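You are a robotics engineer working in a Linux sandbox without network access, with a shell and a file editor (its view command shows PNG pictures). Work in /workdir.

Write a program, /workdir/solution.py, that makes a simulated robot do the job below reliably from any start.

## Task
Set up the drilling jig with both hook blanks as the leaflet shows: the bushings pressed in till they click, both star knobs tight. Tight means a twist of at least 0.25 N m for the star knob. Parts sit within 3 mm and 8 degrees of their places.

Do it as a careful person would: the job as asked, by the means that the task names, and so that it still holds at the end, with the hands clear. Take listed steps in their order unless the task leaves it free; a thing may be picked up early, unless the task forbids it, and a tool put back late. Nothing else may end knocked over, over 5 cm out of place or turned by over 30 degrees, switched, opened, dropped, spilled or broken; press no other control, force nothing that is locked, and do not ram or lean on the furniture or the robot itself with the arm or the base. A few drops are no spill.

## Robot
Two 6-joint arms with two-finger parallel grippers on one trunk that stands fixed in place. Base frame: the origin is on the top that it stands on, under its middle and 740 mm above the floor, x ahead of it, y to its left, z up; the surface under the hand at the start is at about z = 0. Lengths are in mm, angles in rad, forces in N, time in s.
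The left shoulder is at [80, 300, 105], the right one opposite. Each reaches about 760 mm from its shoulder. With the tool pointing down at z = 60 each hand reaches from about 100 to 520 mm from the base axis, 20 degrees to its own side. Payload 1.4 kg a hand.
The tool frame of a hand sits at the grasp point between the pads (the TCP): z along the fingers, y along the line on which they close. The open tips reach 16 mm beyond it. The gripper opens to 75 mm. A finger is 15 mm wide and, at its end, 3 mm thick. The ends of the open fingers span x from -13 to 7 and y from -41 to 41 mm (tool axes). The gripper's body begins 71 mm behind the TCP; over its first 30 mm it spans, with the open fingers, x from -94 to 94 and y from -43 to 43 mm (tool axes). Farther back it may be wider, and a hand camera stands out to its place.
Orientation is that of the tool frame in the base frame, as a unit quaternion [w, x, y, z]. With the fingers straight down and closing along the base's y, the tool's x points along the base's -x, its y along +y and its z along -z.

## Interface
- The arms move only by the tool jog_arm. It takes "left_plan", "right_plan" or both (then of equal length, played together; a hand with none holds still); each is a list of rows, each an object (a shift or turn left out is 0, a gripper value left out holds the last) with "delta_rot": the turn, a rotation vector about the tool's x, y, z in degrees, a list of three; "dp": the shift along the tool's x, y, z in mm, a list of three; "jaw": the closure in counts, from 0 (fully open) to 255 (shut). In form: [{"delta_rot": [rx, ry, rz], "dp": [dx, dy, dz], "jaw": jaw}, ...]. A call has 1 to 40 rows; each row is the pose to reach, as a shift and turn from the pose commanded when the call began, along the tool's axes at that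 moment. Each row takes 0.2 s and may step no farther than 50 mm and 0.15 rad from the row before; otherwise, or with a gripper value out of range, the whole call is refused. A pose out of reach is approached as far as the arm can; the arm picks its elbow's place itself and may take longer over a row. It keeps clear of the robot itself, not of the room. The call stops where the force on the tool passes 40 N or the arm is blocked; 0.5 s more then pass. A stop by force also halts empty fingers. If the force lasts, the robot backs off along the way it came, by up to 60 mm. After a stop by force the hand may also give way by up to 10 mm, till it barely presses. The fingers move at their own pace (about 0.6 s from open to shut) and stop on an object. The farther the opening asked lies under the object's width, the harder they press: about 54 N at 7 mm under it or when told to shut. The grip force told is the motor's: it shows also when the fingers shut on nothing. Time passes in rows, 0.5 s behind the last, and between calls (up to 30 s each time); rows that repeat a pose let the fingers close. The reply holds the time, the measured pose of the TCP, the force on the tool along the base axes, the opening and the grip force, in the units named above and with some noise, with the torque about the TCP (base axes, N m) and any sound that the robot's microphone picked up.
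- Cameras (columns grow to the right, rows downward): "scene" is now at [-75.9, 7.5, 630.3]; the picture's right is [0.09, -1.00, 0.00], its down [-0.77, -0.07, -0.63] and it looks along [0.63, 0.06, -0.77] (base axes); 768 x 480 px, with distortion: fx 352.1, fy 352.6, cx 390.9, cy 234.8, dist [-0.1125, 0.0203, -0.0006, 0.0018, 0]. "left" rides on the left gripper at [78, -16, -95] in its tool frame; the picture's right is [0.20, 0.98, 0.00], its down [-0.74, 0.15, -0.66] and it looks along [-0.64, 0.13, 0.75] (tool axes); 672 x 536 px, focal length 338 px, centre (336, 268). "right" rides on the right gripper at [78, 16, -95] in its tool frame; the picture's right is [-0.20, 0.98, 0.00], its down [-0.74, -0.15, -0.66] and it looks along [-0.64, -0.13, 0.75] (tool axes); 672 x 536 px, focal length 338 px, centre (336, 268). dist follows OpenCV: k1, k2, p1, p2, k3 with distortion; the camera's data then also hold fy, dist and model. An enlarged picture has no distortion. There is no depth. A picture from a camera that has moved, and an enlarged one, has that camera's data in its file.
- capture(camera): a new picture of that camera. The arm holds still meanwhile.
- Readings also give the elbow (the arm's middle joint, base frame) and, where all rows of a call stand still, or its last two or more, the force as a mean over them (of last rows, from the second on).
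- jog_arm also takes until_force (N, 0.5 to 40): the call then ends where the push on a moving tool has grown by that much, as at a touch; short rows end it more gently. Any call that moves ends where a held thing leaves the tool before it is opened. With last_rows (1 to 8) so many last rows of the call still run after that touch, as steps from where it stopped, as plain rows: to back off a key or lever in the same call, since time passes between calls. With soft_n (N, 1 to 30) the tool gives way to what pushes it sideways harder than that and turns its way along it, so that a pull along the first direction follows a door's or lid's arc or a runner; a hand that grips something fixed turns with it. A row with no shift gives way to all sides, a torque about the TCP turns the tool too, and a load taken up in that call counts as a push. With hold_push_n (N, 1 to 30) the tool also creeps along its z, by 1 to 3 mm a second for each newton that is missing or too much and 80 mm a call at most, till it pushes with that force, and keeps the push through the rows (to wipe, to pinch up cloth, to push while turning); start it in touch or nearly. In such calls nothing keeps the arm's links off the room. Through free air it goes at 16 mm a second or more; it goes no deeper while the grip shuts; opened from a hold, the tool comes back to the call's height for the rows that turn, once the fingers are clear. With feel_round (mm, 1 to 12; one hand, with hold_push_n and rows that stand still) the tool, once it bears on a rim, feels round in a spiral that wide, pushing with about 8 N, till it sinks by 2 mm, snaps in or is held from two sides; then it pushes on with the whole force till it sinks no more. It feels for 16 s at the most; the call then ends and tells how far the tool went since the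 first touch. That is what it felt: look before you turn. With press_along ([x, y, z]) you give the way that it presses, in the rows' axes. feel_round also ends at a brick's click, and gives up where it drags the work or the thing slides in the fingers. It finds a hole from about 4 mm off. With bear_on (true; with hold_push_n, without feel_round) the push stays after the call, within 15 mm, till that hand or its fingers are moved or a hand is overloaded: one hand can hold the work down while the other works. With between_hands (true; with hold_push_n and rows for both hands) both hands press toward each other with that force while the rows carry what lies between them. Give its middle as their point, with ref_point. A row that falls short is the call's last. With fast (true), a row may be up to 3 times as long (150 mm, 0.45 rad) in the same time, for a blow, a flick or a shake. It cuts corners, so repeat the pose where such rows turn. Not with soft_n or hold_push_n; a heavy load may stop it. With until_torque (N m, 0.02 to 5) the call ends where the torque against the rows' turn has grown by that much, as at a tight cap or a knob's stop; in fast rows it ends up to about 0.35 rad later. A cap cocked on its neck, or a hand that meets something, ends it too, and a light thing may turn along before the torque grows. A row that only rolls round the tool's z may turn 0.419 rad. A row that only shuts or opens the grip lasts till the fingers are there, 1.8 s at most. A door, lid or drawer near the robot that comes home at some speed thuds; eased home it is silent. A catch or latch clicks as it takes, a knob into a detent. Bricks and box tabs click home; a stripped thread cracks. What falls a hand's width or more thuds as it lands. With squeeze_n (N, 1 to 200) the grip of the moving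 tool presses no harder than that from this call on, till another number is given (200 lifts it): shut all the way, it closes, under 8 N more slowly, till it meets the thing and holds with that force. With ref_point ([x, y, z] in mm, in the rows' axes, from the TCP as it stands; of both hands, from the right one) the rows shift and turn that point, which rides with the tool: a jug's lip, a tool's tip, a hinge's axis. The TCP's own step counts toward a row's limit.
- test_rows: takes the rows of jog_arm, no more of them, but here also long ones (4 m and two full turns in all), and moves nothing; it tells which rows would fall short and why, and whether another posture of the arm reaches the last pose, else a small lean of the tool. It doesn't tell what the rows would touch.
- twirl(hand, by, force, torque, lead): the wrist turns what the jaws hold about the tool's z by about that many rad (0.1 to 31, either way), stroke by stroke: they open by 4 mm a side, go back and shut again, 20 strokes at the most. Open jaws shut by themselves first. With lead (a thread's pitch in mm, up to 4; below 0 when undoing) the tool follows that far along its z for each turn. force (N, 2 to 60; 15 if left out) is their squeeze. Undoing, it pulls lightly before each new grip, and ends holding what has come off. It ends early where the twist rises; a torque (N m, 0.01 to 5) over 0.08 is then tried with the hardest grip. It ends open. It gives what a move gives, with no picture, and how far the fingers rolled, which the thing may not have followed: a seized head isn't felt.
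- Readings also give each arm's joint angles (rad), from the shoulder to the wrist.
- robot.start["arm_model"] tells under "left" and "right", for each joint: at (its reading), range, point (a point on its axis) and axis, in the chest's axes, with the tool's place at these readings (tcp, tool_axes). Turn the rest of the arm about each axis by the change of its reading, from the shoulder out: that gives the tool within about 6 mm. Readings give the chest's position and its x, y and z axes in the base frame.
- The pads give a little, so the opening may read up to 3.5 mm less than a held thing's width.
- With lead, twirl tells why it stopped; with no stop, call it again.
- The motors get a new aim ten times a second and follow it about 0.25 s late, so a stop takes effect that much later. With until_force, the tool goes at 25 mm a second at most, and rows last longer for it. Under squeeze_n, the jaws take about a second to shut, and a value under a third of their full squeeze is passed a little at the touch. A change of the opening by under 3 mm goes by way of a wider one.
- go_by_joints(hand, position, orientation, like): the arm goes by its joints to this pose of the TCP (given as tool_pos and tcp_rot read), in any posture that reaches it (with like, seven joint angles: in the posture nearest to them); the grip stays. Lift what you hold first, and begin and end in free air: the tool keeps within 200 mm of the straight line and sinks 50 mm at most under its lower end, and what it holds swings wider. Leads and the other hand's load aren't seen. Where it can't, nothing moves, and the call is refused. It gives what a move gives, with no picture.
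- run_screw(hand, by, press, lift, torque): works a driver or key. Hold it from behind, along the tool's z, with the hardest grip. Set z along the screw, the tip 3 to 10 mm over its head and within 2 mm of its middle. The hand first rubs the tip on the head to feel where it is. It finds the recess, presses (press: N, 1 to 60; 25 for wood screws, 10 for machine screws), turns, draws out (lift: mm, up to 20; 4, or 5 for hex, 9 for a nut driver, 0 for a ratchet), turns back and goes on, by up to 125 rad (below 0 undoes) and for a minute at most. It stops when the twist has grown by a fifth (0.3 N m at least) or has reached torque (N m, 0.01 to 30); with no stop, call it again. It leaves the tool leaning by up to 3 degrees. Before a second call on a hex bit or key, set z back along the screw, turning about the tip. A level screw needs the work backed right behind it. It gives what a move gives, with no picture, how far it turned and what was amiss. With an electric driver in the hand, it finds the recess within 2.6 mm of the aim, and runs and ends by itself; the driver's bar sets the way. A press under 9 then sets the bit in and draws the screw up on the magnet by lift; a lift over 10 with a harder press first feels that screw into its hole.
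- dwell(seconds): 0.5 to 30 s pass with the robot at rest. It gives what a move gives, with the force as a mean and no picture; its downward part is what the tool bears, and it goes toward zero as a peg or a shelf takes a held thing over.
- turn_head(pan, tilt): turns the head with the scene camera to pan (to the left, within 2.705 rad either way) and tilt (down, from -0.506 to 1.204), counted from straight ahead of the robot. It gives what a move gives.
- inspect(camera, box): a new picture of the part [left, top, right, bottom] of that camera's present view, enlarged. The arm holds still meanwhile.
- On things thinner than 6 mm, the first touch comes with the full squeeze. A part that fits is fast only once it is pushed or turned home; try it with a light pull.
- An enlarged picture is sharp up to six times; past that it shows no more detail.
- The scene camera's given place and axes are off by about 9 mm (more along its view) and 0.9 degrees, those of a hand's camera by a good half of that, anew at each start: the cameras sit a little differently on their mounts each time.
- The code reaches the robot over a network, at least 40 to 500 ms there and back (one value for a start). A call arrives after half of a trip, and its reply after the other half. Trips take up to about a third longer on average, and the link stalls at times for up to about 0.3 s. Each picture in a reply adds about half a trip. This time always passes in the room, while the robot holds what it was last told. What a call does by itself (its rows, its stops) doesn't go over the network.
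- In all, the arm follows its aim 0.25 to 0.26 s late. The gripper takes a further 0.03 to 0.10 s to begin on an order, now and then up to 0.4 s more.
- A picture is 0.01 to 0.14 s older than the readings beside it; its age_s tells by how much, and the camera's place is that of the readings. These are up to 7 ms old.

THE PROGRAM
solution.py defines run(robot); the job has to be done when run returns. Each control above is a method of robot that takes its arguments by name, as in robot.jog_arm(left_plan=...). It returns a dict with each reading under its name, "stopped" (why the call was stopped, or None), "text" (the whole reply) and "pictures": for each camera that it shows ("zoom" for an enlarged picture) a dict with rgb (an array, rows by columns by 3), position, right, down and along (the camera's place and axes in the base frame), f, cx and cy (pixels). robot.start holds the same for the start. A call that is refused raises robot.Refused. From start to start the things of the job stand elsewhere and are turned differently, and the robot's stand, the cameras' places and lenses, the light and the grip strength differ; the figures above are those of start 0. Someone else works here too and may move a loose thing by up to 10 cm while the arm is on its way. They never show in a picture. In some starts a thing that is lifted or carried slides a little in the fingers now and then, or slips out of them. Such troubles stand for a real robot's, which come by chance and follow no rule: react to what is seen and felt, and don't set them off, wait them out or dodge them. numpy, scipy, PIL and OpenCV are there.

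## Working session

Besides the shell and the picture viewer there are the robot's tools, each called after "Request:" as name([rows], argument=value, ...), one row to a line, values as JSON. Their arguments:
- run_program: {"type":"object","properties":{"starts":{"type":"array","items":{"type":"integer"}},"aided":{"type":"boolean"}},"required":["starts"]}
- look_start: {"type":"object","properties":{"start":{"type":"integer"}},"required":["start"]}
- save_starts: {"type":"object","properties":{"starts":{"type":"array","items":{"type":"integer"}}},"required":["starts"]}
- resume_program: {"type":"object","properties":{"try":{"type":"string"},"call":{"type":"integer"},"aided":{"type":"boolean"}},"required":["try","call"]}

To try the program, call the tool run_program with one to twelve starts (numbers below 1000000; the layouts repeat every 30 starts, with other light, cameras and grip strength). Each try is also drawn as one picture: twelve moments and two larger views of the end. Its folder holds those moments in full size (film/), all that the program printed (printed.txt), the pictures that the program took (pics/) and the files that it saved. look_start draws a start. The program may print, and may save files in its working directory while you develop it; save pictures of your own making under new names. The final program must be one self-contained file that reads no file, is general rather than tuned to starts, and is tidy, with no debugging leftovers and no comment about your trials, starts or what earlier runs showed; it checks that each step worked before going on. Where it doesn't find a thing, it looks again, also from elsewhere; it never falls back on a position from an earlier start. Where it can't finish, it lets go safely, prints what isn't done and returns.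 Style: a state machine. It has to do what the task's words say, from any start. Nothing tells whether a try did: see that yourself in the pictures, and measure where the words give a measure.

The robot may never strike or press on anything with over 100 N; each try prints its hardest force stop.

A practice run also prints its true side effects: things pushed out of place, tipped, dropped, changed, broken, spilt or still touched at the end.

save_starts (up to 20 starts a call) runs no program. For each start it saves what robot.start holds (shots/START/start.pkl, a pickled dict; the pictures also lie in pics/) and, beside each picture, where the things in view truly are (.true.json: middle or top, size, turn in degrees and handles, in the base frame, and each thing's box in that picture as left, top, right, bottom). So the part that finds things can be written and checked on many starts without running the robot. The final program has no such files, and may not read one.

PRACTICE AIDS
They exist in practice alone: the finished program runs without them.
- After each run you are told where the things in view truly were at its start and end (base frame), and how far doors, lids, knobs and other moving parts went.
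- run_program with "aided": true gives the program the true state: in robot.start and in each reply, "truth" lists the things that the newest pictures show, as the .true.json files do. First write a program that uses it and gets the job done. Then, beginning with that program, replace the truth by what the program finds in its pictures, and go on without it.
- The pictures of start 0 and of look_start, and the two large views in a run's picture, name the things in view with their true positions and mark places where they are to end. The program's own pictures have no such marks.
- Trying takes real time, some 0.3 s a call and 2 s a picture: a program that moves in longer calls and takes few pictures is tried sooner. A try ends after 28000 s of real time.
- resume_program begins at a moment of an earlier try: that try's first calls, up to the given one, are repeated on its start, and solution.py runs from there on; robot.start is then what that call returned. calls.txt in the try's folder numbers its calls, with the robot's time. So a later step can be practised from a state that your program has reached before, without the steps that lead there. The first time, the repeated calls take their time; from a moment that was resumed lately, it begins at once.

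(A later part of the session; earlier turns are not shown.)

```bash
cd /workdir; cat src/f_arm.py src/g_plan.py
```

```text
# ---------------------------------------------------------------------------
# The arms: their kinematics, the errors of their readings, and their moves
# ---------------------------------------------------------------------------

LOWER = np.array([-2.583, -1.536, 0.5, -1.536, 0.035, -2.059])
UPPER = np.array([3.019, 2.059, 3.054, 1.536, 3.107, 2.059])
PARKED = np.array([0, -0.35, 1.9, 0.45, 90 * DEG, 0])
UPPER_ARM, FOREARM, FOREARM_RISE, KNUCKLE = 264.0, 245.0, 60.0, 74.0
WRIST_TO_TOOL = shift(-44, 0, -166.3) @ turn(Y, 180 * DEG)
FOREARM_POINTS = lattice((100, -40, -10), (285, 40, 95), 60)
KNUCKLE_POINTS = lattice((-40, -40, -105), (40, 40, 0), 55)
ROW_SHIFT, ROW_TURN = 44.0, 0.132

# Margins (sideways, below) for the fingertips, the fingers and all that is bulkier.
TIGHT = ((2, 0.8), (4, 2.5), (8, 5))
EASY = ((6, 0.8), (10, 5), (20, 14))
WIDE = ((14, 14), (14, 14), (20, 16))


def links(side, q):
    """The frames of the upper arm, forearm, knuckle and tool, from the arm's pedestal."""
    q = np.moveaxis(q, -1, 0)
    shoulder = turn(Z, -side * q[0]) @ shift(20) @ turn(Y, q[1])
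    elbow = shoulder @ shift(z=UPPER_ARM) @ turn(Y, q[2] - 90 * DEG)
    knuckle = elbow @ shift(FOREARM, 0, FOREARM_RISE) @ turn(Y, q[3] - 90 * DEG)
    wrist = knuckle @ shift(z=-KNUCKLE) @ turn(X, side * (q[4] - 90 * DEG)) @ turn(Z, side * q[5])
    return shoulder, elbow, knuckle, wrist @ WRIST_TO_TOOL


def joints_for(side, tool):
    """The inverse of links; a pose that is too far gives an elbow beyond its limit."""
    wrist = tool @ inv(WRIST_TO_TOOL)
    x, y, z = np.moveaxis(wrist[..., :3, 3], -1, 0)
    swing = np.arctan2(y, x)
    M = turn(Z, -swing) @ wrist
    pitch, spin = np.arctan2(M[..., 0, 2], M[..., 2, 2]), np.arctan2(M[..., 1, 0], M[..., 1, 1])
    roll = -np.arcsin(np.clip(M[..., 1, 2], -1, 1))
    out, up = np.hypot(x, y) - 20 + KNUCKLE * np.sin(pitch), z + KNUCKLE * np.cos(pitch)
    fore = math.hypot(FOREARM, FOREARM_RISE)
    bend = np.arccos(np.clip((out ** 2 + up ** 2 - UPPER_ARM ** 2 - fore ** 2) / (2 * UPPER_ARM * fore), -1, 1))
    lift = np.arctan2(out, up) - np.arctan2(fore * np.sin(bend), UPPER_ARM + fore * np.cos(bend))
    elbow = bend + math.atan2(FOREARM_RISE, FOREARM)
    return np.stack([-side * swing, lift, elbow, pitch + math.pi - lift - elbow, 90 * DEG + side * roll, side * spin], -1)


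def slack(q):
    """How far the tightest joint is from its limit."""
    return np.minimum(q - LOWER, UPPER - q).min(-1)


class Link:
    """Calls the robot and keeps its latest readings."""

    def __init__(self, robot):
        self.robot, self.readings = robot, dict(robot.start)

    def call(self, control, **arguments):
        try:
            reply = getattr(self.robot, control)(**arguments)
        except self.robot.Refused as refusal:
            raise Trouble(f'{control} was refused: {refusal}') from refusal
        self.readings.update(reply)
        return reply

    def capture(self, camera):
        return self.call('capture', camera=camera)['pictures'][camera]

    def enlarge(self, camera, box):
        return self.call('inspect', camera=camera, box=[int(edge) for edge in box])['pictures']['zoom']


class Kinematics:
    """Where an arm's tool truly is, learnt from what its camera sees.

    The errors are a shift and a tilt of the pedestal and an offset of each joint.
    """

    DOUBT = np.r_[15, 15, 12, np.array([1.2, 1.2, 1.2, 0.5, 0.5, 2.8, 2.8, 2.8]) * DEG]
    SCATTER = np.repeat([0.7, 0.2 * DEG], 3)

    def __init__(self, side, site):
        self.side, self.site = side, site
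        self.errors, self.covariance = np.zeros(11), np.diag(self.DOUBT ** 2)
        self.sightings = []

    def frames(self, q, errors=None):
        errors = self.errors if errors is None else errors
        return [self._pedestal(errors) @ T for T in links(self.side, q + errors[5:])]

    def joints(self, tool):
        return joints_for(self.side, inv(self._pedestal(self.errors)) @ tool) - self.errors[5:]

    def doubt(self, q):
        """The standard error of the tool's pose, in mm and degrees."""
        rates = self._rates(q[None], self.frames(q[None])[-1])[1][0]
        return np.sqrt(np.diag(rates @ self.covariance @ rates.T) + 2 * self.SCATTER ** 2) / np.repeat([1, DEG], 3)

    def learn(self, q, tool, information):
        weight = information @ inv(np.eye(6) + np.diag(self.SCATTER ** 2) @ information)
        self.sightings = [s for s in self.sightings if np.abs(s[0] - q).max() > 0.08] + [(q, tool, weight)]
        joints, tools, weights = map(np.array, zip(*self.sightings))
        for attempt in range(5):
            misses, rates = self._rates(joints, tools)
            outlying = np.einsum('ni,nij,nj->n', misses, weights, misses) / 20 if attempt > 1 else np.zeros(len(joints))
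            trusted = weights / (1 + outlying)[:, None, None]
            self.covariance = inv(np.einsum('nia,nij,njb->ab', rates, trusted, rates) + np.diag(self.DOUBT ** -2))
            slope = np.einsum('nia,nij,nj->a', rates, trusted, misses) + self.errors / self.DOUBT ** 2
            self.errors = self.errors - self.covariance @ slope

    def _pedestal(self, errors):
        return self.site @ pose(errors[:3], rot_matrix((*errors[3:5], 0)))

    def _rates(self, joints, tools):
        def misses(errors):
            T = self.frames(joints, errors)[-1]
            return np.hstack([T[:, :3, 3] - tools[:, :3, 3], rot_vector(T @ inv(tools))])

        now = misses(self.errors)
        return now, np.stack([(misses(self.errors + 1e-5 * step) - now) / 1e-5 for step in np.eye(11)], -1)


class Arm:
    def __init__(self, link, name, side):
        self.link, self.name, self.side = link, name, side
        self.stand = shift(60, 300 * side, 105)
        self.model = Kinematics(side, self.stand)
        right, along = np.array([0.2028 * side, 0.9792, 0]), np.array([-0.643, 0.1332 * side, 0.7542])
        axes = Rotation.from_matrix(np.stack([right, np.cross(along, right), along], 1)).as_matrix()
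        self.mount = pose((78, -16 * side, -95), axes)
        self.trim = np.eye(4)       # what the latest picture adds to the model, near where it was taken
        self.held, self.hold = None, None

    # State

    @property
    def reading(self):
        rotation = Rotation.from_quat(np.roll(self.link.readings[f'{self.name}_tcp_rot'], -1)).as_matrix()
        return inv(self.stand) @ pose(self.link.readings[f'{self.name}_tool_pos'], rotation)

    @property
    def joints(self):
        return joints_for(self.side, self.reading)

    @property
    def tool(self):
        return self.model.frames(self.joints)[-1] @ self.trim

    @property
    def width(self):
        return self.link.readings[f'{self.name}_gripper_width']

    def solve(self, tool):
        return self.model.joints(tool @ inv(self.trim))

    def sighted(self, tool, information):
        self.model.learn(self.joints, tool, information)
        self.trim = inv(self.model.frames(self.joints)[-1]) @ tool

    def hand_bodies(self):
        fingers = {f'finger {s}': (FINGERS[s, s == self.side], self.tool @ shift(y=s * self.width / 2)) for s in BOTH}
        return {**fingers, 'finger root': (PALM, self.tool)}

    def limb_bodies(self):
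        return {f'{self.name} limb {k}': body for k, body in enumerate(zip(LIMBS, self.model.frames(self.joints)))}

    def room(self, terrain, q, opening, margins, load=None):
        """By how much the arm clears the terrain in each of these postures."""
        _, elbow, knuckle, tool = self.model.frames(q)
        tool = tool @ self.trim
        groups = [*zip([tool] * 3, hand_points(self.side, opening), margins),
                  (elbow, FOREARM_POINTS, margins[2]), (knuckle, KNUCKLE_POINTS, margins[2])]
        if load is not None:
            groups.append((tool, load, margins[0]))
        return np.min([terrain.room(apply(T, points), *margin) for T, points, margin in groups], 0)

    # Moves

    def jog(self, postures, jaw=None, may_touch=False, **guards):
        """Run through the postures, one row each. Tells whether the call was stopped."""
        while len(postures):
            steps = inv(self.reading) @ links(self.side, np.asarray(postures[:40]))[-1]
            count = np.argmax(np.r_[gap(steps, np.eye(4))[1] > 2.9, True])
            rows = [{'dp': T[:3, 3].tolist(), 'delta_rot': (rot_vector(T) / DEG).tolist()} for T in steps[:count]]
            if jaw is not None:
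                rows[0]['jaw'] = round(255 * (1 - jaw / FULL_OPENING))
            reply = self.link.call('jog_arm', **{f'{self.name}_plan': rows}, **guards)
            if self.held:
                self.held.pose = self.tool @ self.hold
            if 'out of reach' in reply['text']:
                raise Trouble(f'the {self.name} arm fell short')
            if reply['stopped']:
                if not may_touch:
                    raise Trouble(f'the {self.name} arm was stopped: {reply["stopped"]}')
                return True
            postures = postures[count:]
        return False

    def glide(self, *goals, pace=30.0, **options):
        """Move the tool in straight lines, by at most so many mm a row."""
        tools = [self.tool]
        for goal in goals:
            distance, angle = gap(tools[-1], goal)
            tools.extend(between(tools[-1], goal, max(1, math.ceil(max(distance / pace, angle / 0.1)))))
        postures = self.solve(np.array(tools[1:]))
        if slack(postures).min() < 0.012:
            raise Trouble(f'the {self.name} arm cannot reach there')
        return self.jog(postures, **options)

    def settle(self, goal, within=0.4):
        """Make up for what friction has kept the arm short of its goal."""
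        for _ in range(3):
            distance, angle = gap(self.tool, goal)
            if distance < within and angle < within * 0.5 * DEG:
                break
            self.glide(goal)

    def set_jaw(self, opening, **options):
        self.jog([self.joints], jaw=opening, **options)

    def above(self, tool, rise):
        """Reachable postures that much higher than the pose, the least changed first."""
        inward = (self.model.site[:3, 3] - tool[:3, 3]) * (1, 1, 0)
        inward /= norm(inward)
        changes = sorted(((lean, pull) for lean in (0, 8, 16, 24, 34, 46, -12, -24) for pull in (0, 30, 80, -40)),
                         key=lambda change: abs(change[0]) / 10 + abs(change[1]) / 20)
        q = self.solve(np.array([about(tool[:3, 3], np.cross(UP, inward) * lean * DEG, inward * pull + UP * rise) @ tool
                                 for lean, pull in changes]))
        return q[slack(q) > 0.06]

    def travel(self, goal, terrain, jaw=None):
        """Go to a posture, over whatever lies on the way."""
        opening = max(self.width, jaw or 0)
        load = apply(self.hold, self.held.kind.bulk) if self.held else None

        def room(a, b, margins):
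            return self.room(terrain, np.linspace(a, b, 2 + int(np.abs(a - b).max() / 0.015)), opening, margins, load)

        def ways_up(q):
            tool, ways = self.model.frames(q)[-1] @ self.trim, [q]
            floor = min(room(q, q, TIGHT)[0], 0) - 0.5
            for height in (110, 135, 165, 200, 250, 300):
                if height > tool[2, 3] + 10:
                    ways += [via for via in self.above(tool, height - tool[2, 3])[:6] if room(q, via, TIGHT).min() > floor][:2]
            return ways

        start = self.joints
        ends = ways_up(goal)
        routes = [(start, up, down, goal) for up in ways_up(start) for down in ends]
        for route in sorted(routes, key=lambda way: np.sum(np.abs(np.diff(way, axis=0)).max(1) ** 0.9)):
            if room(route[1], route[2], WIDE).min() > 0:
                return self.follow(route[1:], jaw=jaw)
        raise Trouble(f'the {self.name} arm finds no clear way')

    def follow(self, route, **options):
        """Move the joints evenly from each posture of the route to the next."""
        postures = [self.joints]
        for q in route:
            tools = links(self.side, np.linspace(postures[-1], q, 21))[-1]
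            distance, angle = gap(tools[:-1], tools[1:])
            count = math.ceil(20 * max(distance.max() / ROW_SHIFT, angle.max() / ROW_TURN) - 0.01)
            postures.extend(np.linspace(postures[-1], q, count + 1)[1:])
        if np.abs(route[-1] - postures[0]).max() > 0.3:
            self.trim = np.eye(4)
        self.jog(postures[1:] or postures, **options)


# ---------------------------------------------------------------------------
# Planning: which arm takes a part by which grip, and where it is put down on
# the way if no single grip brings it to its seat
# ---------------------------------------------------------------------------

@dataclass
class Transfer:
    arm: Arm
    grip: Grip
    pick: np.ndarray    # poses of the tool
    put: np.ndarray
    final: bool
    cost: float


class Planner:
    RELAY_COST = 12.0

    def __init__(self, world, arms, part, seat):
        self.arms, self.part, self.kind = arms, part, part.kind
        self.terrain = world.terrain(without=part)
        self.tools = np.array([grip.tool for grip in self.kind.grips])
        self.costs = np.array([grip.cost for grip in self.kind.grips])
        self.openings = np.array([grip.opening for grip in self.kind.grips])
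        fit = np.array([grip.pinch.seats and -grip.tool[2, 2] > math.cos(31 * DEG) for grip in self.kind.grips])
        costs, self.puts = self.holds(shift(z=seat.let_go) @ world.seat_pose(seat), seat.entry + 6 - seat.let_go)
        self.onward = np.where(fit, costs, math.inf)
        self.final = np.isfinite(self.onward)
        self.has_relays = False

    def holds(self, T, rise=None):
        """For each arm and grip: what it costs to hold the part at T and a little higher, and the tool's pose."""
        rise = rise or self.kind.clearance(T)
        tools = (T @ self.kind.twins)[:, None] @ self.tools
        steep, askew = -tools[..., 2, 2], np.abs(tools[..., 2, 1])
        upright = np.where((steep > 0.6) & (askew < 0.55), self.costs + 9 * (1 - steep) + 12 * askew ** 2, math.inf)
        costs = np.array([upright] * len(self.arms))
        for arm, cost in zip(self.arms, costs):
            for opening in np.unique(self.openings):
                live = np.isfinite(cost) & (self.openings == opening)
                cost[live] += self.strain(arm, tools[live], rise, opening)
        twin, grips = costs.argmin(1), np.arange(len(self.tools))
        return costs.min(1), tools[twin, grips]

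    def strain(self, arm, tools, rise, opening):
        q = arm.solve(tools)
        free = np.minimum(slack(q), slack(arm.solve(shift(z=rise) @ tools)))
        cost = np.where(free > 0.07, 3 * np.maximum(1 - free / 0.3, 0) ** 2 + 0.05 * np.abs(q[:, 5]), math.inf)
        for margins, penalty in ((TIGHT, math.inf), (EASY, 2.0)):
            live = np.isfinite(cost)
            cost[live] += np.where(arm.room(self.terrain, q[live], opening, margins) < 0, penalty, 0)
        return cost

    def resting_places(self):
        """Poses on free, level ground in which the part would stay."""
        upright = self.part.pose[2, 2] > 0.3
        for x, y in lattice((-220, -330), (80, 330), 55):
            for number, rest in enumerate(self.kind.rests[:1] if upright else self.kind.rests):
                for yaw in [0] if self.kind.round and number == 0 else range(0, 360, 30):
                    T = shift(x, y) @ turn(Z, yaw * DEG) @ rest
                    under = apply(T, self.kind.bulk * 1.2)
                    ground = self.terrain.height(under).min()
                    if ground < BOARD_TOP + 1 and self.terrain.height(under, 14).max() < ground + 1:
                        yield shift(z=ground - self.kind.lowest(T)) @ T

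    def add_relays(self):
        """Work back from the seat, through the resting places, to the cost of going on with each grip."""
        self.has_relays = True
        holds = [self.holds(T) for T in self.resting_places()]
        if not holds:
            return
        picks, tools = map(np.array, zip(*holds))
        # A part that is let go a little askew still falls into its resting pose.
        index = np.arange(len(self.tools)).reshape(-1, len(LEANS))
        near = np.array([np.roll(index, steps, 1).ravel() for steps in (0, 1, -1, 2, -2)])
        options = picks[:, :, near] + np.array([0, 2, 2, 4, 4])[:, None]
        puts, leaned = options.min(2), near[options.argmin(2), np.arange(len(self.tools))]
        for _ in range(3):
            totals = puts + (picks + self.onward).min((1, 2))[:, None, None] + self.RELAY_COST
            for arm, grip in np.argwhere(totals.min(0) < self.onward):
                place = totals[:, arm, grip].argmin()
                self.onward[arm, grip], self.final[arm, grip] = totals[place, arm, grip], False
                self.puts[arm, grip] = tools[place, arm, leaned[place, arm, grip]]

    def transfer(self, earlier=None):
        """The best next transfer, keeping to an earlier choice where that costs little more."""
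        while True:
            costs, picks = self.holds(self.part.pose)
            costs = costs + self.onward
            if earlier:
                same = np.array([arm is earlier.arm for arm in self.arms])[:, None]
                costs = costs + np.where(same, np.minimum(2 * gap(picks, earlier.pick)[1], 1), 2)
            if costs.min() < self.RELAY_COST + 2 or self.has_relays:
                break
            self.add_relays()
        best = np.unravel_index(costs.argmin(), costs.shape)
        if not np.isfinite(costs[best]):
            raise Trouble(f'no grip takes the {self.kind.name} any further')
        return Transfer(self.arms[best[0]], self.kind.grips[best[1]], picks[best], self.puts[best],
                        bool(self.final[best]), costs[best])
```

```bash
cd /workdir; cat src/h_find.py src/i_sight.py src/j_job.py dev/aided.py dev/log.py tools/dev.py tools/build.py
```

```text
# ---------------------------------------------------------------------------
# Finding things whose place is not yet known
# ---------------------------------------------------------------------------

def find_board(view):
    """The rough pose of the board, from its green top."""
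    redness = cv2.blur(tones(view.rgb)[..., 1], (3, 3))
    green = cv2.morphologyEx((redness < np.median(redness) - 0.11).astype(np.uint8), cv2.MORPH_OPEN, np.ones((3, 3)))
    outlines = cv2.findContours(green, cv2.RETR_EXTERNAL, cv2.CHAIN_APPROX_SIMPLE)[0]
    if not outlines:
        raise Trouble('the build board is not in view')
    points = view.on_plane(max(outlines, key=cv2.contourArea)[:, 0], BOARD_TOP)
    middle, _, angle = cv2.minAreaRect(points[:, :2].astype(np.float32))
    return shift(*middle) @ turn(Z, ((angle + 45) % 90 - 45) * DEG)


# ---------------------------------------------------------------------------
# Looking
# ---------------------------------------------------------------------------

SCENE_SIZE = (768, 480)


class Sight:
    """Takes pictures and keeps the world and the arms' models true to them."""

    def __init__(self, link, world, arms):
        self.link, self.world, self.arms = link, world, arms
        self.scene_pose = None

    def locate_board(self):
        """Fix the scene camera and the robot in the frame of the board. The arms must be parked."""
        self.link.call('turn_head', pan=0.0, tilt=0.86)
        picture = self.link.enlarge('scene', (0, 0, *SCENE_SIZE))
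        axes = Rotation.from_matrix(np.stack([picture['right'], picture['down'], picture['along']], 1))
        given = pose(picture['position'], axes.as_matrix())
        view = View(picture, given)
        view.pose = inv(find_board(view)) @ given
        fit = align([view], self.world.bodies(), self.world.landmarks(), (0, 0, 0), (10, 10, 10, 1, 1, 1.5), riders=['table'])
        if fit.support < 0.5:
            raise Trouble('the build board is not in view')
        self.scene_pose = view.pose = inv(fit.move) @ view.pose
        facing = turn(Z, heading(self.scene_pose @ inv(given)))
        robot = pose((self.scene_pose[:3, 3] - apply(facing, given[:3, 3])) * (1, 1, 0)) @ facing
        self.world.add('post', POST, robot)
        for arm in self.arms:
            arm.model.site = robot @ arm.stand
            self.world.add(f'{arm.name} pedestal', PEDESTAL, arm.model.site)
        return view

    def locate_fingers(self, arm):
        """Find out how the camera sits on its hand."""
        view = View(self.link.capture(arm.name), arm.tool @ arm.mount)
        bodies = arm.hand_bodies()
        fit = align([view], bodies, ['finger 1', 'finger -1'], view.pose[:3, 3], (5, 5, 5, 0.3, 0.3, 0.3), riders=bodies)
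        if fit.support < 0.5:
            raise Trouble(f'the {arm.name} camera does not show its fingers')
        arm.mount = inv(fit.move @ arm.tool) @ view.pose

    def bodies(self, arm):
        if arm.held:
            arm.held.pose = arm.tool @ arm.hold
        return {**self.world.bodies(), **arm.hand_bodies()}

    def look(self, arm):
        """A picture from the hand, with the hand located by the board and the jig in it."""
        view = View(self.link.capture(arm.name), arm.tool @ arm.mount)
        doubt = np.minimum(arm.model.doubt(arm.joints), (12, 12, 10, 3.5, 3.5, 3.5))
        fit = align([view], self.bodies(arm), self.world.landmarks(), arm.tool[:3, 3], doubt,
                    riders=self.world.bodies(without=arm.held))
        if fit.support > 0.6 and fit.count > 80:
            arm.sighted(inv(fit.move) @ arm.tool, fit.information)
            view.pose = arm.tool @ arm.mount
        return view

    def closer(self, camera, view, point, radius):
        """An enlarged picture of what lies within the radius of a point."""
        middle, depth = view.project(point)
        size = np.array([view.width, view.height])
        half = size / 2 * np.clip(2 * radius * view.f / depth / view.height, 1 / 6, 1)
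        middle = np.clip(middle, half, size - half)
        return View(self.link.enlarge(camera, (*(middle - half), *(middle + half))), view.pose)

    def refit(self, arm, views, thing, sigma, axes=np.eye(3)):
        """Move a thing to where the pictures show it; tells the share of its outline that they confirm."""
        fit = align(views, self.bodies(arm), [thing.name], thing.pose[:3, 3], sigma, axes)
        if fit.support > 0.5:
            thing.pose = fit.move @ thing.pose
            if thing is arm.held:
                arm.hold = inv(arm.tool) @ thing.pose
        return fit.support


# ---------------------------------------------------------------------------
# The job
# ---------------------------------------------------------------------------

State = enum.Enum('State', 'ORIENT SURVEY CHOOSE APPROACH GRASP CARRY SET_DOWN INSERT CHECK RECOVER FINISH END')


def withdrawn(tool, rise):
    """The tool raised between its own pads, so that they slide past what they flank."""
    way = UP - tool[:3, 1] * tool[2, 1]
    return pose(way * rise / way[2]) @ tool


class Job:
    def __init__(self, robot):
        self.link, self.world = Link(robot), World()
        self.arms = [Arm(self.link, 'left', 1), Arm(self.link, 'right', -1)]
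        self.sight = Sight(self.link, self.world, self.arms)
        self.seat = self.part = self.planner = self.transfer = None

    def run(self, state=State.ORIENT):
        while state is not State.END:
            try:
                state = getattr(self, state.name.lower())()
            except Trouble as trouble:
                print(f'{state.name}: {trouble}')
                state = State.RECOVER

    @property
    def arm(self):
        return self.transfer.arm

    def park(self, arm):
        if np.abs(arm.joints - PARKED).max() > 0.1:
            arm.travel(PARKED, self.world.terrain(), jaw=FULL_OPENING)

    # States

    def orient(self):
        """Find the board and the leaflet, and learn the errors of each arm."""
        for arm in self.arms:
            arm.follow([PARKED], jaw=FULL_OPENING)
        self.sight.locate_board()
        self.find_leaflet()
        for arm in self.arms:
            outward = (self.world.things['base'].pose[:3, 3] - arm.model.site[:3, 3]) * (1, 1, 0)
            place = arm.model.site[:3, 3] * (1, 1, 0) + 240 * outward / norm(outward) + 150 * UP
            for spin in (40, -40):
                tool = pose(place) @ turn(Z, math.atan2(outward[1], outward[0]) + spin * arm.side * DEG) @ turn(Y, 180 * DEG)
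                arm.travel(arm.above(tool, 0)[0], self.world.terrain())
                if not arm.model.sightings:
                    self.sight.locate_fingers(arm)
                self.sight.look(arm)
            if not arm.model.sightings:
                raise Trouble(f'the {arm.name} camera does not show the board')
            self.park(arm)
        return State.SURVEY

    def survey(self):
        for arm in self.arms:
            self.park(arm)
        self.find_parts()
        return State.CHOOSE

    def choose(self):
        """Take the next seat of the leaflet, and the loose part that lies best for it."""
        self.seat = next((seat for seat in self.world.seats if not seat.done), None)
        if not self.seat:
            return State.FINISH
        self.part = max(self.world.loose(self.seat.kind), key=lambda part: part.pose[1, 3])
        self.planner = Planner(self.world, self.arms, self.part, self.seat)
        self.transfer = self.planner.transfer()
        return State.APPROACH

    def approach(self):
        """Hover over the part and locate it closely; the best grip may then be another."""
        arm, part, earlier = self.arm, self.part, self.transfer
        for other in self.arms:
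            if other is not arm:
                self.park(other)
        arm.travel(arm.above(earlier.pick, part.kind.clearance(part.pose) + 35)[0], self.world.terrain(), earlier.grip.opening)
        self.locate(arm, part)
        self.transfer = self.planner.transfer(earlier)
        distance, angle = gap(self.transfer.pick, earlier.pick)
        same = self.arm is arm and self.transfer.grip.pinch is earlier.grip.pinch and distance < 20 and angle < 25 * DEG
        return State.GRASP if same else State.APPROACH

    def grasp(self):
        arm, part, grip = self.arm, self.part, self.transfer.grip
        rise, on_part = part.kind.clearance(part.pose), inv(part.pose) @ self.transfer.pick
        arm.glide(withdrawn(self.transfer.pick, rise))
        self.locate(arm, part, again=True)
        pick = part.pose @ on_part
        arm.settle(withdrawn(pick, rise), 1.2)
        arm.glide(pick, pace=8, until_force=14)
        arm.settle(pick, 0.6)
        arm.set_jaw(0)
        if not -5.5 < arm.width - grip.pinch.width < 3:
            raise Trouble(f'the fingers shut to {arm.width:.1f} mm on the {part.kind.name}')
        arm.held, arm.hold = part, inv(arm.tool) @ part.pose
        arm.glide(withdrawn(arm.tool, rise), pace=12)
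        self.check_hold(self.sight.look(arm), (1.5, 1.5, 1, 2, 2.5, 2))
        return State.CARRY

    def check_hold(self, view, sigma):
        arm, part = self.arm, self.part
        views = [view] if part.kind.radius > 60 else [self.sight.closer(arm.name, view, part.pose[:3, 3], part.kind.radius + 10)]
        if self.sight.refit(arm, views, part, sigma, arm.tool[:3, :3]) < 0.5:
            raise Trouble(f'the {part.kind.name} is not in the fingers')

    def over_seat(self, height):
        """The tool's pose that holds the part so high over its seat."""
        goal = self.part.kind.nearest_twin(self.world.seat_pose(self.seat), self.transfer.put @ self.arm.hold)
        return shift(z=height) @ goal @ inv(self.arm.hold)

    def carry(self):
        arm, final = self.arm, self.transfer.final
        goal = self.over_seat(self.seat.entry + 6) if final else shift(z=15) @ self.transfer.put
        arm.travel(arm.above(goal, 10)[0], self.world.terrain(without=self.part))
        arm.glide(goal, pace=10)
        return State.INSERT if final else State.SET_DOWN

    def set_down(self):
        arm, part = self.arm, self.part
        self.check_hold(self.sight.look(arm), (1, 0.5, 1, 1, 2, 1))
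        drop = part.kind.lowest(part.pose) - self.planner.terrain.height(part.pose[:3, 3])
        arm.glide(shift(z=0.3 - drop) @ arm.tool, pace=5, may_touch=True, until_force=8)
        self.let_go()
        self.locate(arm, part)
        return State.CHOOSE

    def let_go(self):
        arm, part = self.arm, self.part
        arm.held = None
        arm.set_jaw(self.transfer.grip.opening)
        arm.glide(withdrawn(arm.tool, part.kind.clearance(part.pose)), pace=10)
        arm.follow([arm.above(arm.tool, 25)[0]])

    def aim(self):
        """Steer the part to just over the mouth of its seat."""
        arm, seat, part = self.arm, self.seat, self.part
        for _ in range(6):
            view = self.sight.look(arm)
            self.sight.refit(arm, [view], self.world.host(seat), (0.5, 0.5, 0.3, 0.1, 0.1, 0.2))
            self.check_hold(view, (1, 0.4, 0.7, 1, 1.5, 0.7))
            goal = self.over_seat(seat.entry + 3)
            miss = apply(goal @ arm.hold, part.kind.bulk) - apply(part.pose, part.kind.bulk)
            print('   aim', np.abs(miss).max(0).round(2), miss.mean(0).round(2))
            if norm(miss[:, :2], axis=1).max() < 0.5 and np.abs(miss[:, 2]).max() < 1.5:
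                return
            arm.settle(goal, 0.3)

    def insert(self):
        arm, seat, part = self.arm, self.seat, self.part
        self.aim()
        if part.kind.round:
            return self.experiment()
        stopped = arm.glide(self.over_seat(seat.entry - 6), pace=3, may_touch=True, until_force=10)
        self.check_hold(self.sight.look(arm), (1, 0.4, 1.5, 2, 2, 0.7))
        miss = apply(part.pose, part.kind.bulk) - apply(self.over_seat(0) @ arm.hold, part.kind.bulk)
        print('   in', stopped, miss.max(0).round(2), miss.min(0).round(2))
        if miss[:, 2].max() > seat.entry - 2.5:
            arm.glide(self.over_seat(seat.entry + 4), pace=5)
            return State.INSERT
        arm.glide(self.over_seat(seat.let_go), pace=5, may_touch=True, until_force=10)
        self.let_go()
        return State.CHECK

    def check(self):
        arm, seat, part = self.arm, self.seat, self.part
        part.pose = goal = part.kind.nearest_twin(self.world.seat_pose(seat), part.pose)
        support = self.sight.refit(arm, [self.sight.look(arm)], part, (1.5, 1.5, 3, 1.5, 1.5, 1))
        miss = apply(part.pose, part.kind.bulk) - apply(goal, part.kind.bulk)
        print('   check', support, miss.max(0).round(2), miss.min(0).round(2))
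        part.pose = pose((*part.pose[:2, 3], goal[2, 3])) @ turn(Z, heading(part.pose))
        seat.part, seat.done = part, True
        return State.CHOOSE

    def recover(self):
        return State.END

    def finish(self):
        for arm in self.arms:
            self.park(arm)
        return State.END


def run(robot):
    Job(robot).run()
KINDS = {'red nest plate': PLATE, 'guide bar': BAR, 'hook blank': BLANK, 'drill bushing': BUSHING, 'star knob': KNOB}
def true_things(self):
    self.link.capture('scene'); T = NOW['truth']
    return np.array([o for o in T if 'board' in o['name']][0]['centre']) * [1, 1, 0], T
def find_leaflet(self):
    b, T = true_things(self)
    for o in T:
        if 'leaflet' in o['name']: self.world.add('leaflet', LEAFLET, pose((o['centre'] - b) * [1, 1, 0]) @ turn(Z, (o['yaw'] + 90) * DEG) @ shift(-95))
def find_parts(self):
    b, T = true_things(self)
    view = View(self.link.enlarge('scene', (0, 0, 768, 480)), self.sight.scene_pose)
    for y in (310, 0, -310): 
        v = self.sight.closer('scene', view, np.array([0, y, 10.]), 190); LOG.setdefault('survey', []).append((v.meta, v.pose, packed({**self.world.bodies(), **self.arms[0].limb_bodies(), **self.arms[1].limb_bodies()})))
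    LOG['truth'] = T
    for o in T:
        if o['name'] in KINDS: self.world.add_part(KINDS[o['name']], pose(o['centre'] - b) @ turn(Z, o['yaw'] * DEG))
def locate(self, arm, part, again=False):
    view = self.sight.look(arm); flat = abs(part.kind.lowest(part.pose) - self.planner.terrain.height(part.pose[:3, 3])) < 1.2
    if part.kind.radius < 60: view = self.sight.closer(arm.name, view, part.pose[:3, 3], part.kind.radius + 15)
    t = (2 if again else 10) if not flat else .1
    if self.sight.refit(arm, [view], part, (2, 2, .2 if flat else 1.5, t, t, 2)) < .5: raise Trouble('not found')
Job.find_leaflet, Job.find_parts, Job.locate = find_leaflet, find_parts, locate
Job.experiment = lambda self: State.END
# ---- development only: logging
import pickle, time, traceback
np.set_printoptions(precision=2, suppress=True, linewidth=200)
LOG = {'calls': [], 'fits': [], 'states': []}
SHAPES = {id(v): k for k, v in dict(TABLE=TABLE, BOARD=BOARD, FITTINGS=FITTINGS, BASE=BASE, LEAFLET=LEAFLET, POST=POST, PEDESTAL=PEDESTAL, PALM=PALM).items()}
SHAPES.update({id(v): f'FINGERS[{k}]' for k, v in FINGERS.items()}); SHAPES.update({id(v): f'LIMBS[{k}]' for k, v in enumerate(LIMBS)})
for _n in ('PLATE', 'BLANK', 'BAR', 'BUSHING', 'KNOB'):
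    SHAPES[id(eval(_n))] = _n; SHAPES[id(eval(_n).shape)] = _n + '.shape'
    SHAPES.update({id(g): f'{_n}.grips[{k}]' for k, g in enumerate(eval(_n).grips)})
NOW = {'job': None, 'truth': None}
VERBOSE = True
_call = Link.call
def call(self, control, **kw):
    reply = _call(self, control, **kw)
    n = len(LOG['calls']) + 1
    for name, p in reply.get('pictures', {}).items(): p['file'] = f'{n + 1:03d}_{name}.png'
    if reply.get('truth'): NOW['truth'] = reply['truth']
    LOG['calls'].append((control, kw, {k: v for k, v in reply.items() if k not in ('pictures', 'truth')}))
    if control not in ('capture', 'inspect', 'turn_head') and VERBOSE:
        h = kw.get('hand') or ('left' if 'left_plan' in kw else 'right'); arm = NOW['job'].arms[h == 'right']
        rows = kw.get(h + '_plan', [])
        extra = [l for l in reply['text'].split('\n') if not l.startswith(('time:', 'left_', 'right_', 'chest', 'head', 'left joints', 'right joints', 'truth'))]
        print(f"    #{n} t{reply['time']:.1f} {control[:5]} {h[0]} n{len(rows)}", {k: v for k, v in kw.items() if 'plan' not in k} or '', 'tool', arm.tool[:3, 3], 'F', reply[h + '_wrist_force'], 'Tz', reply[h + '_torque'][2], 'w', arm.width, reply[h + '_grasp_force'], reply['stopped'] or '', ' | '.join(extra)[:400])
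    return reply
Link.call = call
_view = View.__init__
def view_init(self, picture, T):
    _view(self, picture, T); self.meta = {k: v for k, v in picture.items() if k != 'rgb'}
View.__init__ = view_init
def packed(bodies): return {n: (SHAPES.get(id(s)), T.copy()) for n, (s, T) in bodies.items()}
_align = align
def align(views, bodies, names, pivot, sigma, axes=np.eye(3), riders=(), **kw):
    t = time.process_time(); fit = _align(views, bodies, names, pivot, sigma, axes, riders, **kw)
    LOG['fits'].append(dict(views=[(v.meta, v.pose.copy()) for v in views], bodies=packed(bodies), names=list(names), pivot=np.array(pivot, float), sigma=np.array(sigma, float), axes=axes.copy(), riders=list(riders), move=fit.move, support=fit.support, count=fit.count))
    if VERBOSE: print(f"      fit{len(LOG['fits']) - 1} {views[0].meta.get('file')} {names[0]} sup {fit.support:.2f} n{fit.count}", (apply(fit.move, pivot) - pivot) @ axes, rot_vector(fit.move) @ axes / DEG, f'{time.process_time() - t:.1f}s')
    return fit
class Packer(pickle.Pickler):
    def persistent_id(self, o):
        if isinstance(o, Link): return 'LINK'
        if isinstance(o, Planner): return 'None'
        if isinstance(o, State): return 'State.' + o.name
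        return SHAPES.get(id(o)) if isinstance(o, (Shape, Kind, Grip)) else None
    def reducer_override(self, o):
        if type(o).__name__ in ('Job', 'World', 'Arm', 'Sight', 'Kinematics', 'Thing', 'Seat', 'Transfer', 'View'): return (str, ('',)) if type(o).__name__ == 'View' else NotImplemented
        return NotImplemented
def freeze(o, seen):
    if isinstance(o, Link): return ('@', 'LINK')
    if isinstance(o, (Planner, Terrain, View)): return None
    if isinstance(o, State): return ('@', 'State.' + o.name)
    if isinstance(o, (Shape, Kind, Grip)): return ('@', SHAPES[id(o)])
    if isinstance(o, (list, tuple)): return type(o)(freeze(x, seen) for x in o)
    if isinstance(o, dict): return {k: freeze(v, seen) for k, v in o.items()}
    if hasattr(o, '__dict__'):
        if id(o) in seen: return ('@ref', seen[id(o)])
        seen[id(o)] = len(seen)
        return ('@obj', type(o).__name__, seen[id(o)], freeze(o.__dict__, seen))
    return o
def thaw(o, seen, link):
    if isinstance(o, tuple) and o and isinstance(o[0], str) and o[0].startswith('@'):
        if o[0] == '@': return link if o[1] == 'LINK' else eval(o[1])
        if o[0] == '@ref': return seen[o[1]]
        x = seen[o[2]] = object.__new__(eval(o[1])); x.__dict__.update(thaw(o[3], seen, link)); return x
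    if isinstance(o, (list, tuple)): return type(o)(thaw(x, seen, link) for x in o)
    if isinstance(o, dict): return {k: thaw(v, seen, link) for k, v in o.items()}
    return o
def logged(state):
    inner = getattr(Job, state.name.lower())
    def method(self):
        n = len(LOG['calls']); tr = self.transfer
        LOG['states'].append((n, state.name, freeze(self, {}), {k: v for k, v in self.link.readings.items() if k not in ('pictures', 'truth', 'arm_model')}))
        print(f"== [{len(LOG['states']) - 1}] call {n} t{self.link.readings['time']:.0f} {state.name}", self.seat.name if self.seat else '', f'{tr.arm.name} lean {math.degrees(math.atan2(-tr.pick[2, 0], -tr.pick[2, 2])):.0f} cost {tr.cost:.1f} final {tr.final}' if tr and state.name in ('APPROACH', 'GRASP') else '')
        return inner(self)
    setattr(Job, state.name.lower(), method)
for _s in State:
    if _s is not State.END: logged(_s)
RESUME = None
def run(robot):
    NOW['truth'] = robot.start.get('truth')
    job, state = Job(robot), State.ORIENT
    if RESUME:
        import base64, zlib
        n, name, frozen, readings = pickle.loads(zlib.decompress(base64.b64decode(RESUME)))
        link = job.link; link.readings = {**readings, **robot.start}
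        fresh = job; job = thaw(frozen, {}, link); state = State[name]
        for a, b in [(job, fresh), (job.sight, fresh.sight), (job.world, fresh.world), *zip(job.arms, fresh.arms), *zip(job.world.seats, fresh.world.seats)]:
            for k, v in b.__dict__.items(): a.__dict__.setdefault(k, v)
        if job.part and job.seat and job.part.name in job.world.things: job.planner = Planner(job.world, job.arms, job.part, job.seat)
    NOW['job'] = job
    try:
        job.run(state)
    except Exception:
        traceback.print_exc(); print(traceback.format_exc())
    finally:
        for arm in job.arms: print(arm.name, 'errors', arm.model.errors[:3], arm.model.errors[3:] / DEG, 'mount', arm.mount[:3, 3])
        LOG['world'] = packed(job.world.bodies())
        pickle.dump(LOG, open('log.pkl', 'wb'))
import pickle, glob, json, os, sys, time
exec(''.join(open(f).read() for f in sorted(glob.glob('/workdir/src/*.py'))))
np.set_printoptions(precision=2,suppress=True,linewidth=170)
def qpose(p,q): return pose(p,Rotation.from_quat(np.roll(q,-1)).as_matrix())
def overlay(view,bodies,names,out=None,sc=1):
    d=Drawing(view,bodies); e=Edges(d,bodies,names,2)
    im=cv2.resize(np.clip(view.rgb[...,::-1],0,255).astype(np.uint8),None,fx=sc,fy=sc,interpolation=cv2.INTER_CUBIC)
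    for (u,v),o in zip(e.uv,e.outline): cv2.circle(im,(int(((u+.5)*sc-.5)*16),int(((v+.5)*sc-.5)*16)),10,(255,0,255) if o else (0,255,255),-1,cv2.LINE_AA,4)
    if out: cv2.imwrite(out,im)
    return im
def grid(ims,cols,out,sc=1):
    ims=[cv2.resize(i,None,fx=sc,fy=sc,interpolation=cv2.INTER_AREA) for i in ims]
    H=max(i.shape[0] for i in ims);W=max(i.shape[1] for i in ims); M=np.zeros(((len(ims)+cols-1)//cols*H,cols*W,3),np.uint8)
    for k,i in enumerate(ims): M[k//cols*H:k//cols*H+i.shape[0],k%cols*W:k%cols*W+i.shape[1]]=i
    cv2.imwrite(out,M)
KINDS={'red nest plate':PLATE,'guide bar':BAR,'hook blank':BLANK,'drill bushing':BUSHING,'star knob':KNOB}
def truth(s): return json.load(open(f'shots/{s%30}/pics/000_scene.true.json'))['things']
class FakeRobot:
    Refused=RuntimeError
    def __init__(s,n): s.start=pickle.load(open(f'shots/{n}/start.pkl','rb'))
import glob,sys
src=''.join(open(f).read() for f in sorted(glob.glob('/workdir/src/*.py'))).rstrip()+'\n'
extra=''.join('\n\n'+open(f).read() for f in sys.argv[1:])
open('/workdir/solution.py','w').write(src+extra)
compile(src+extra,'solution.py','exec')
print(len(src.split('\n')),'lines')
```

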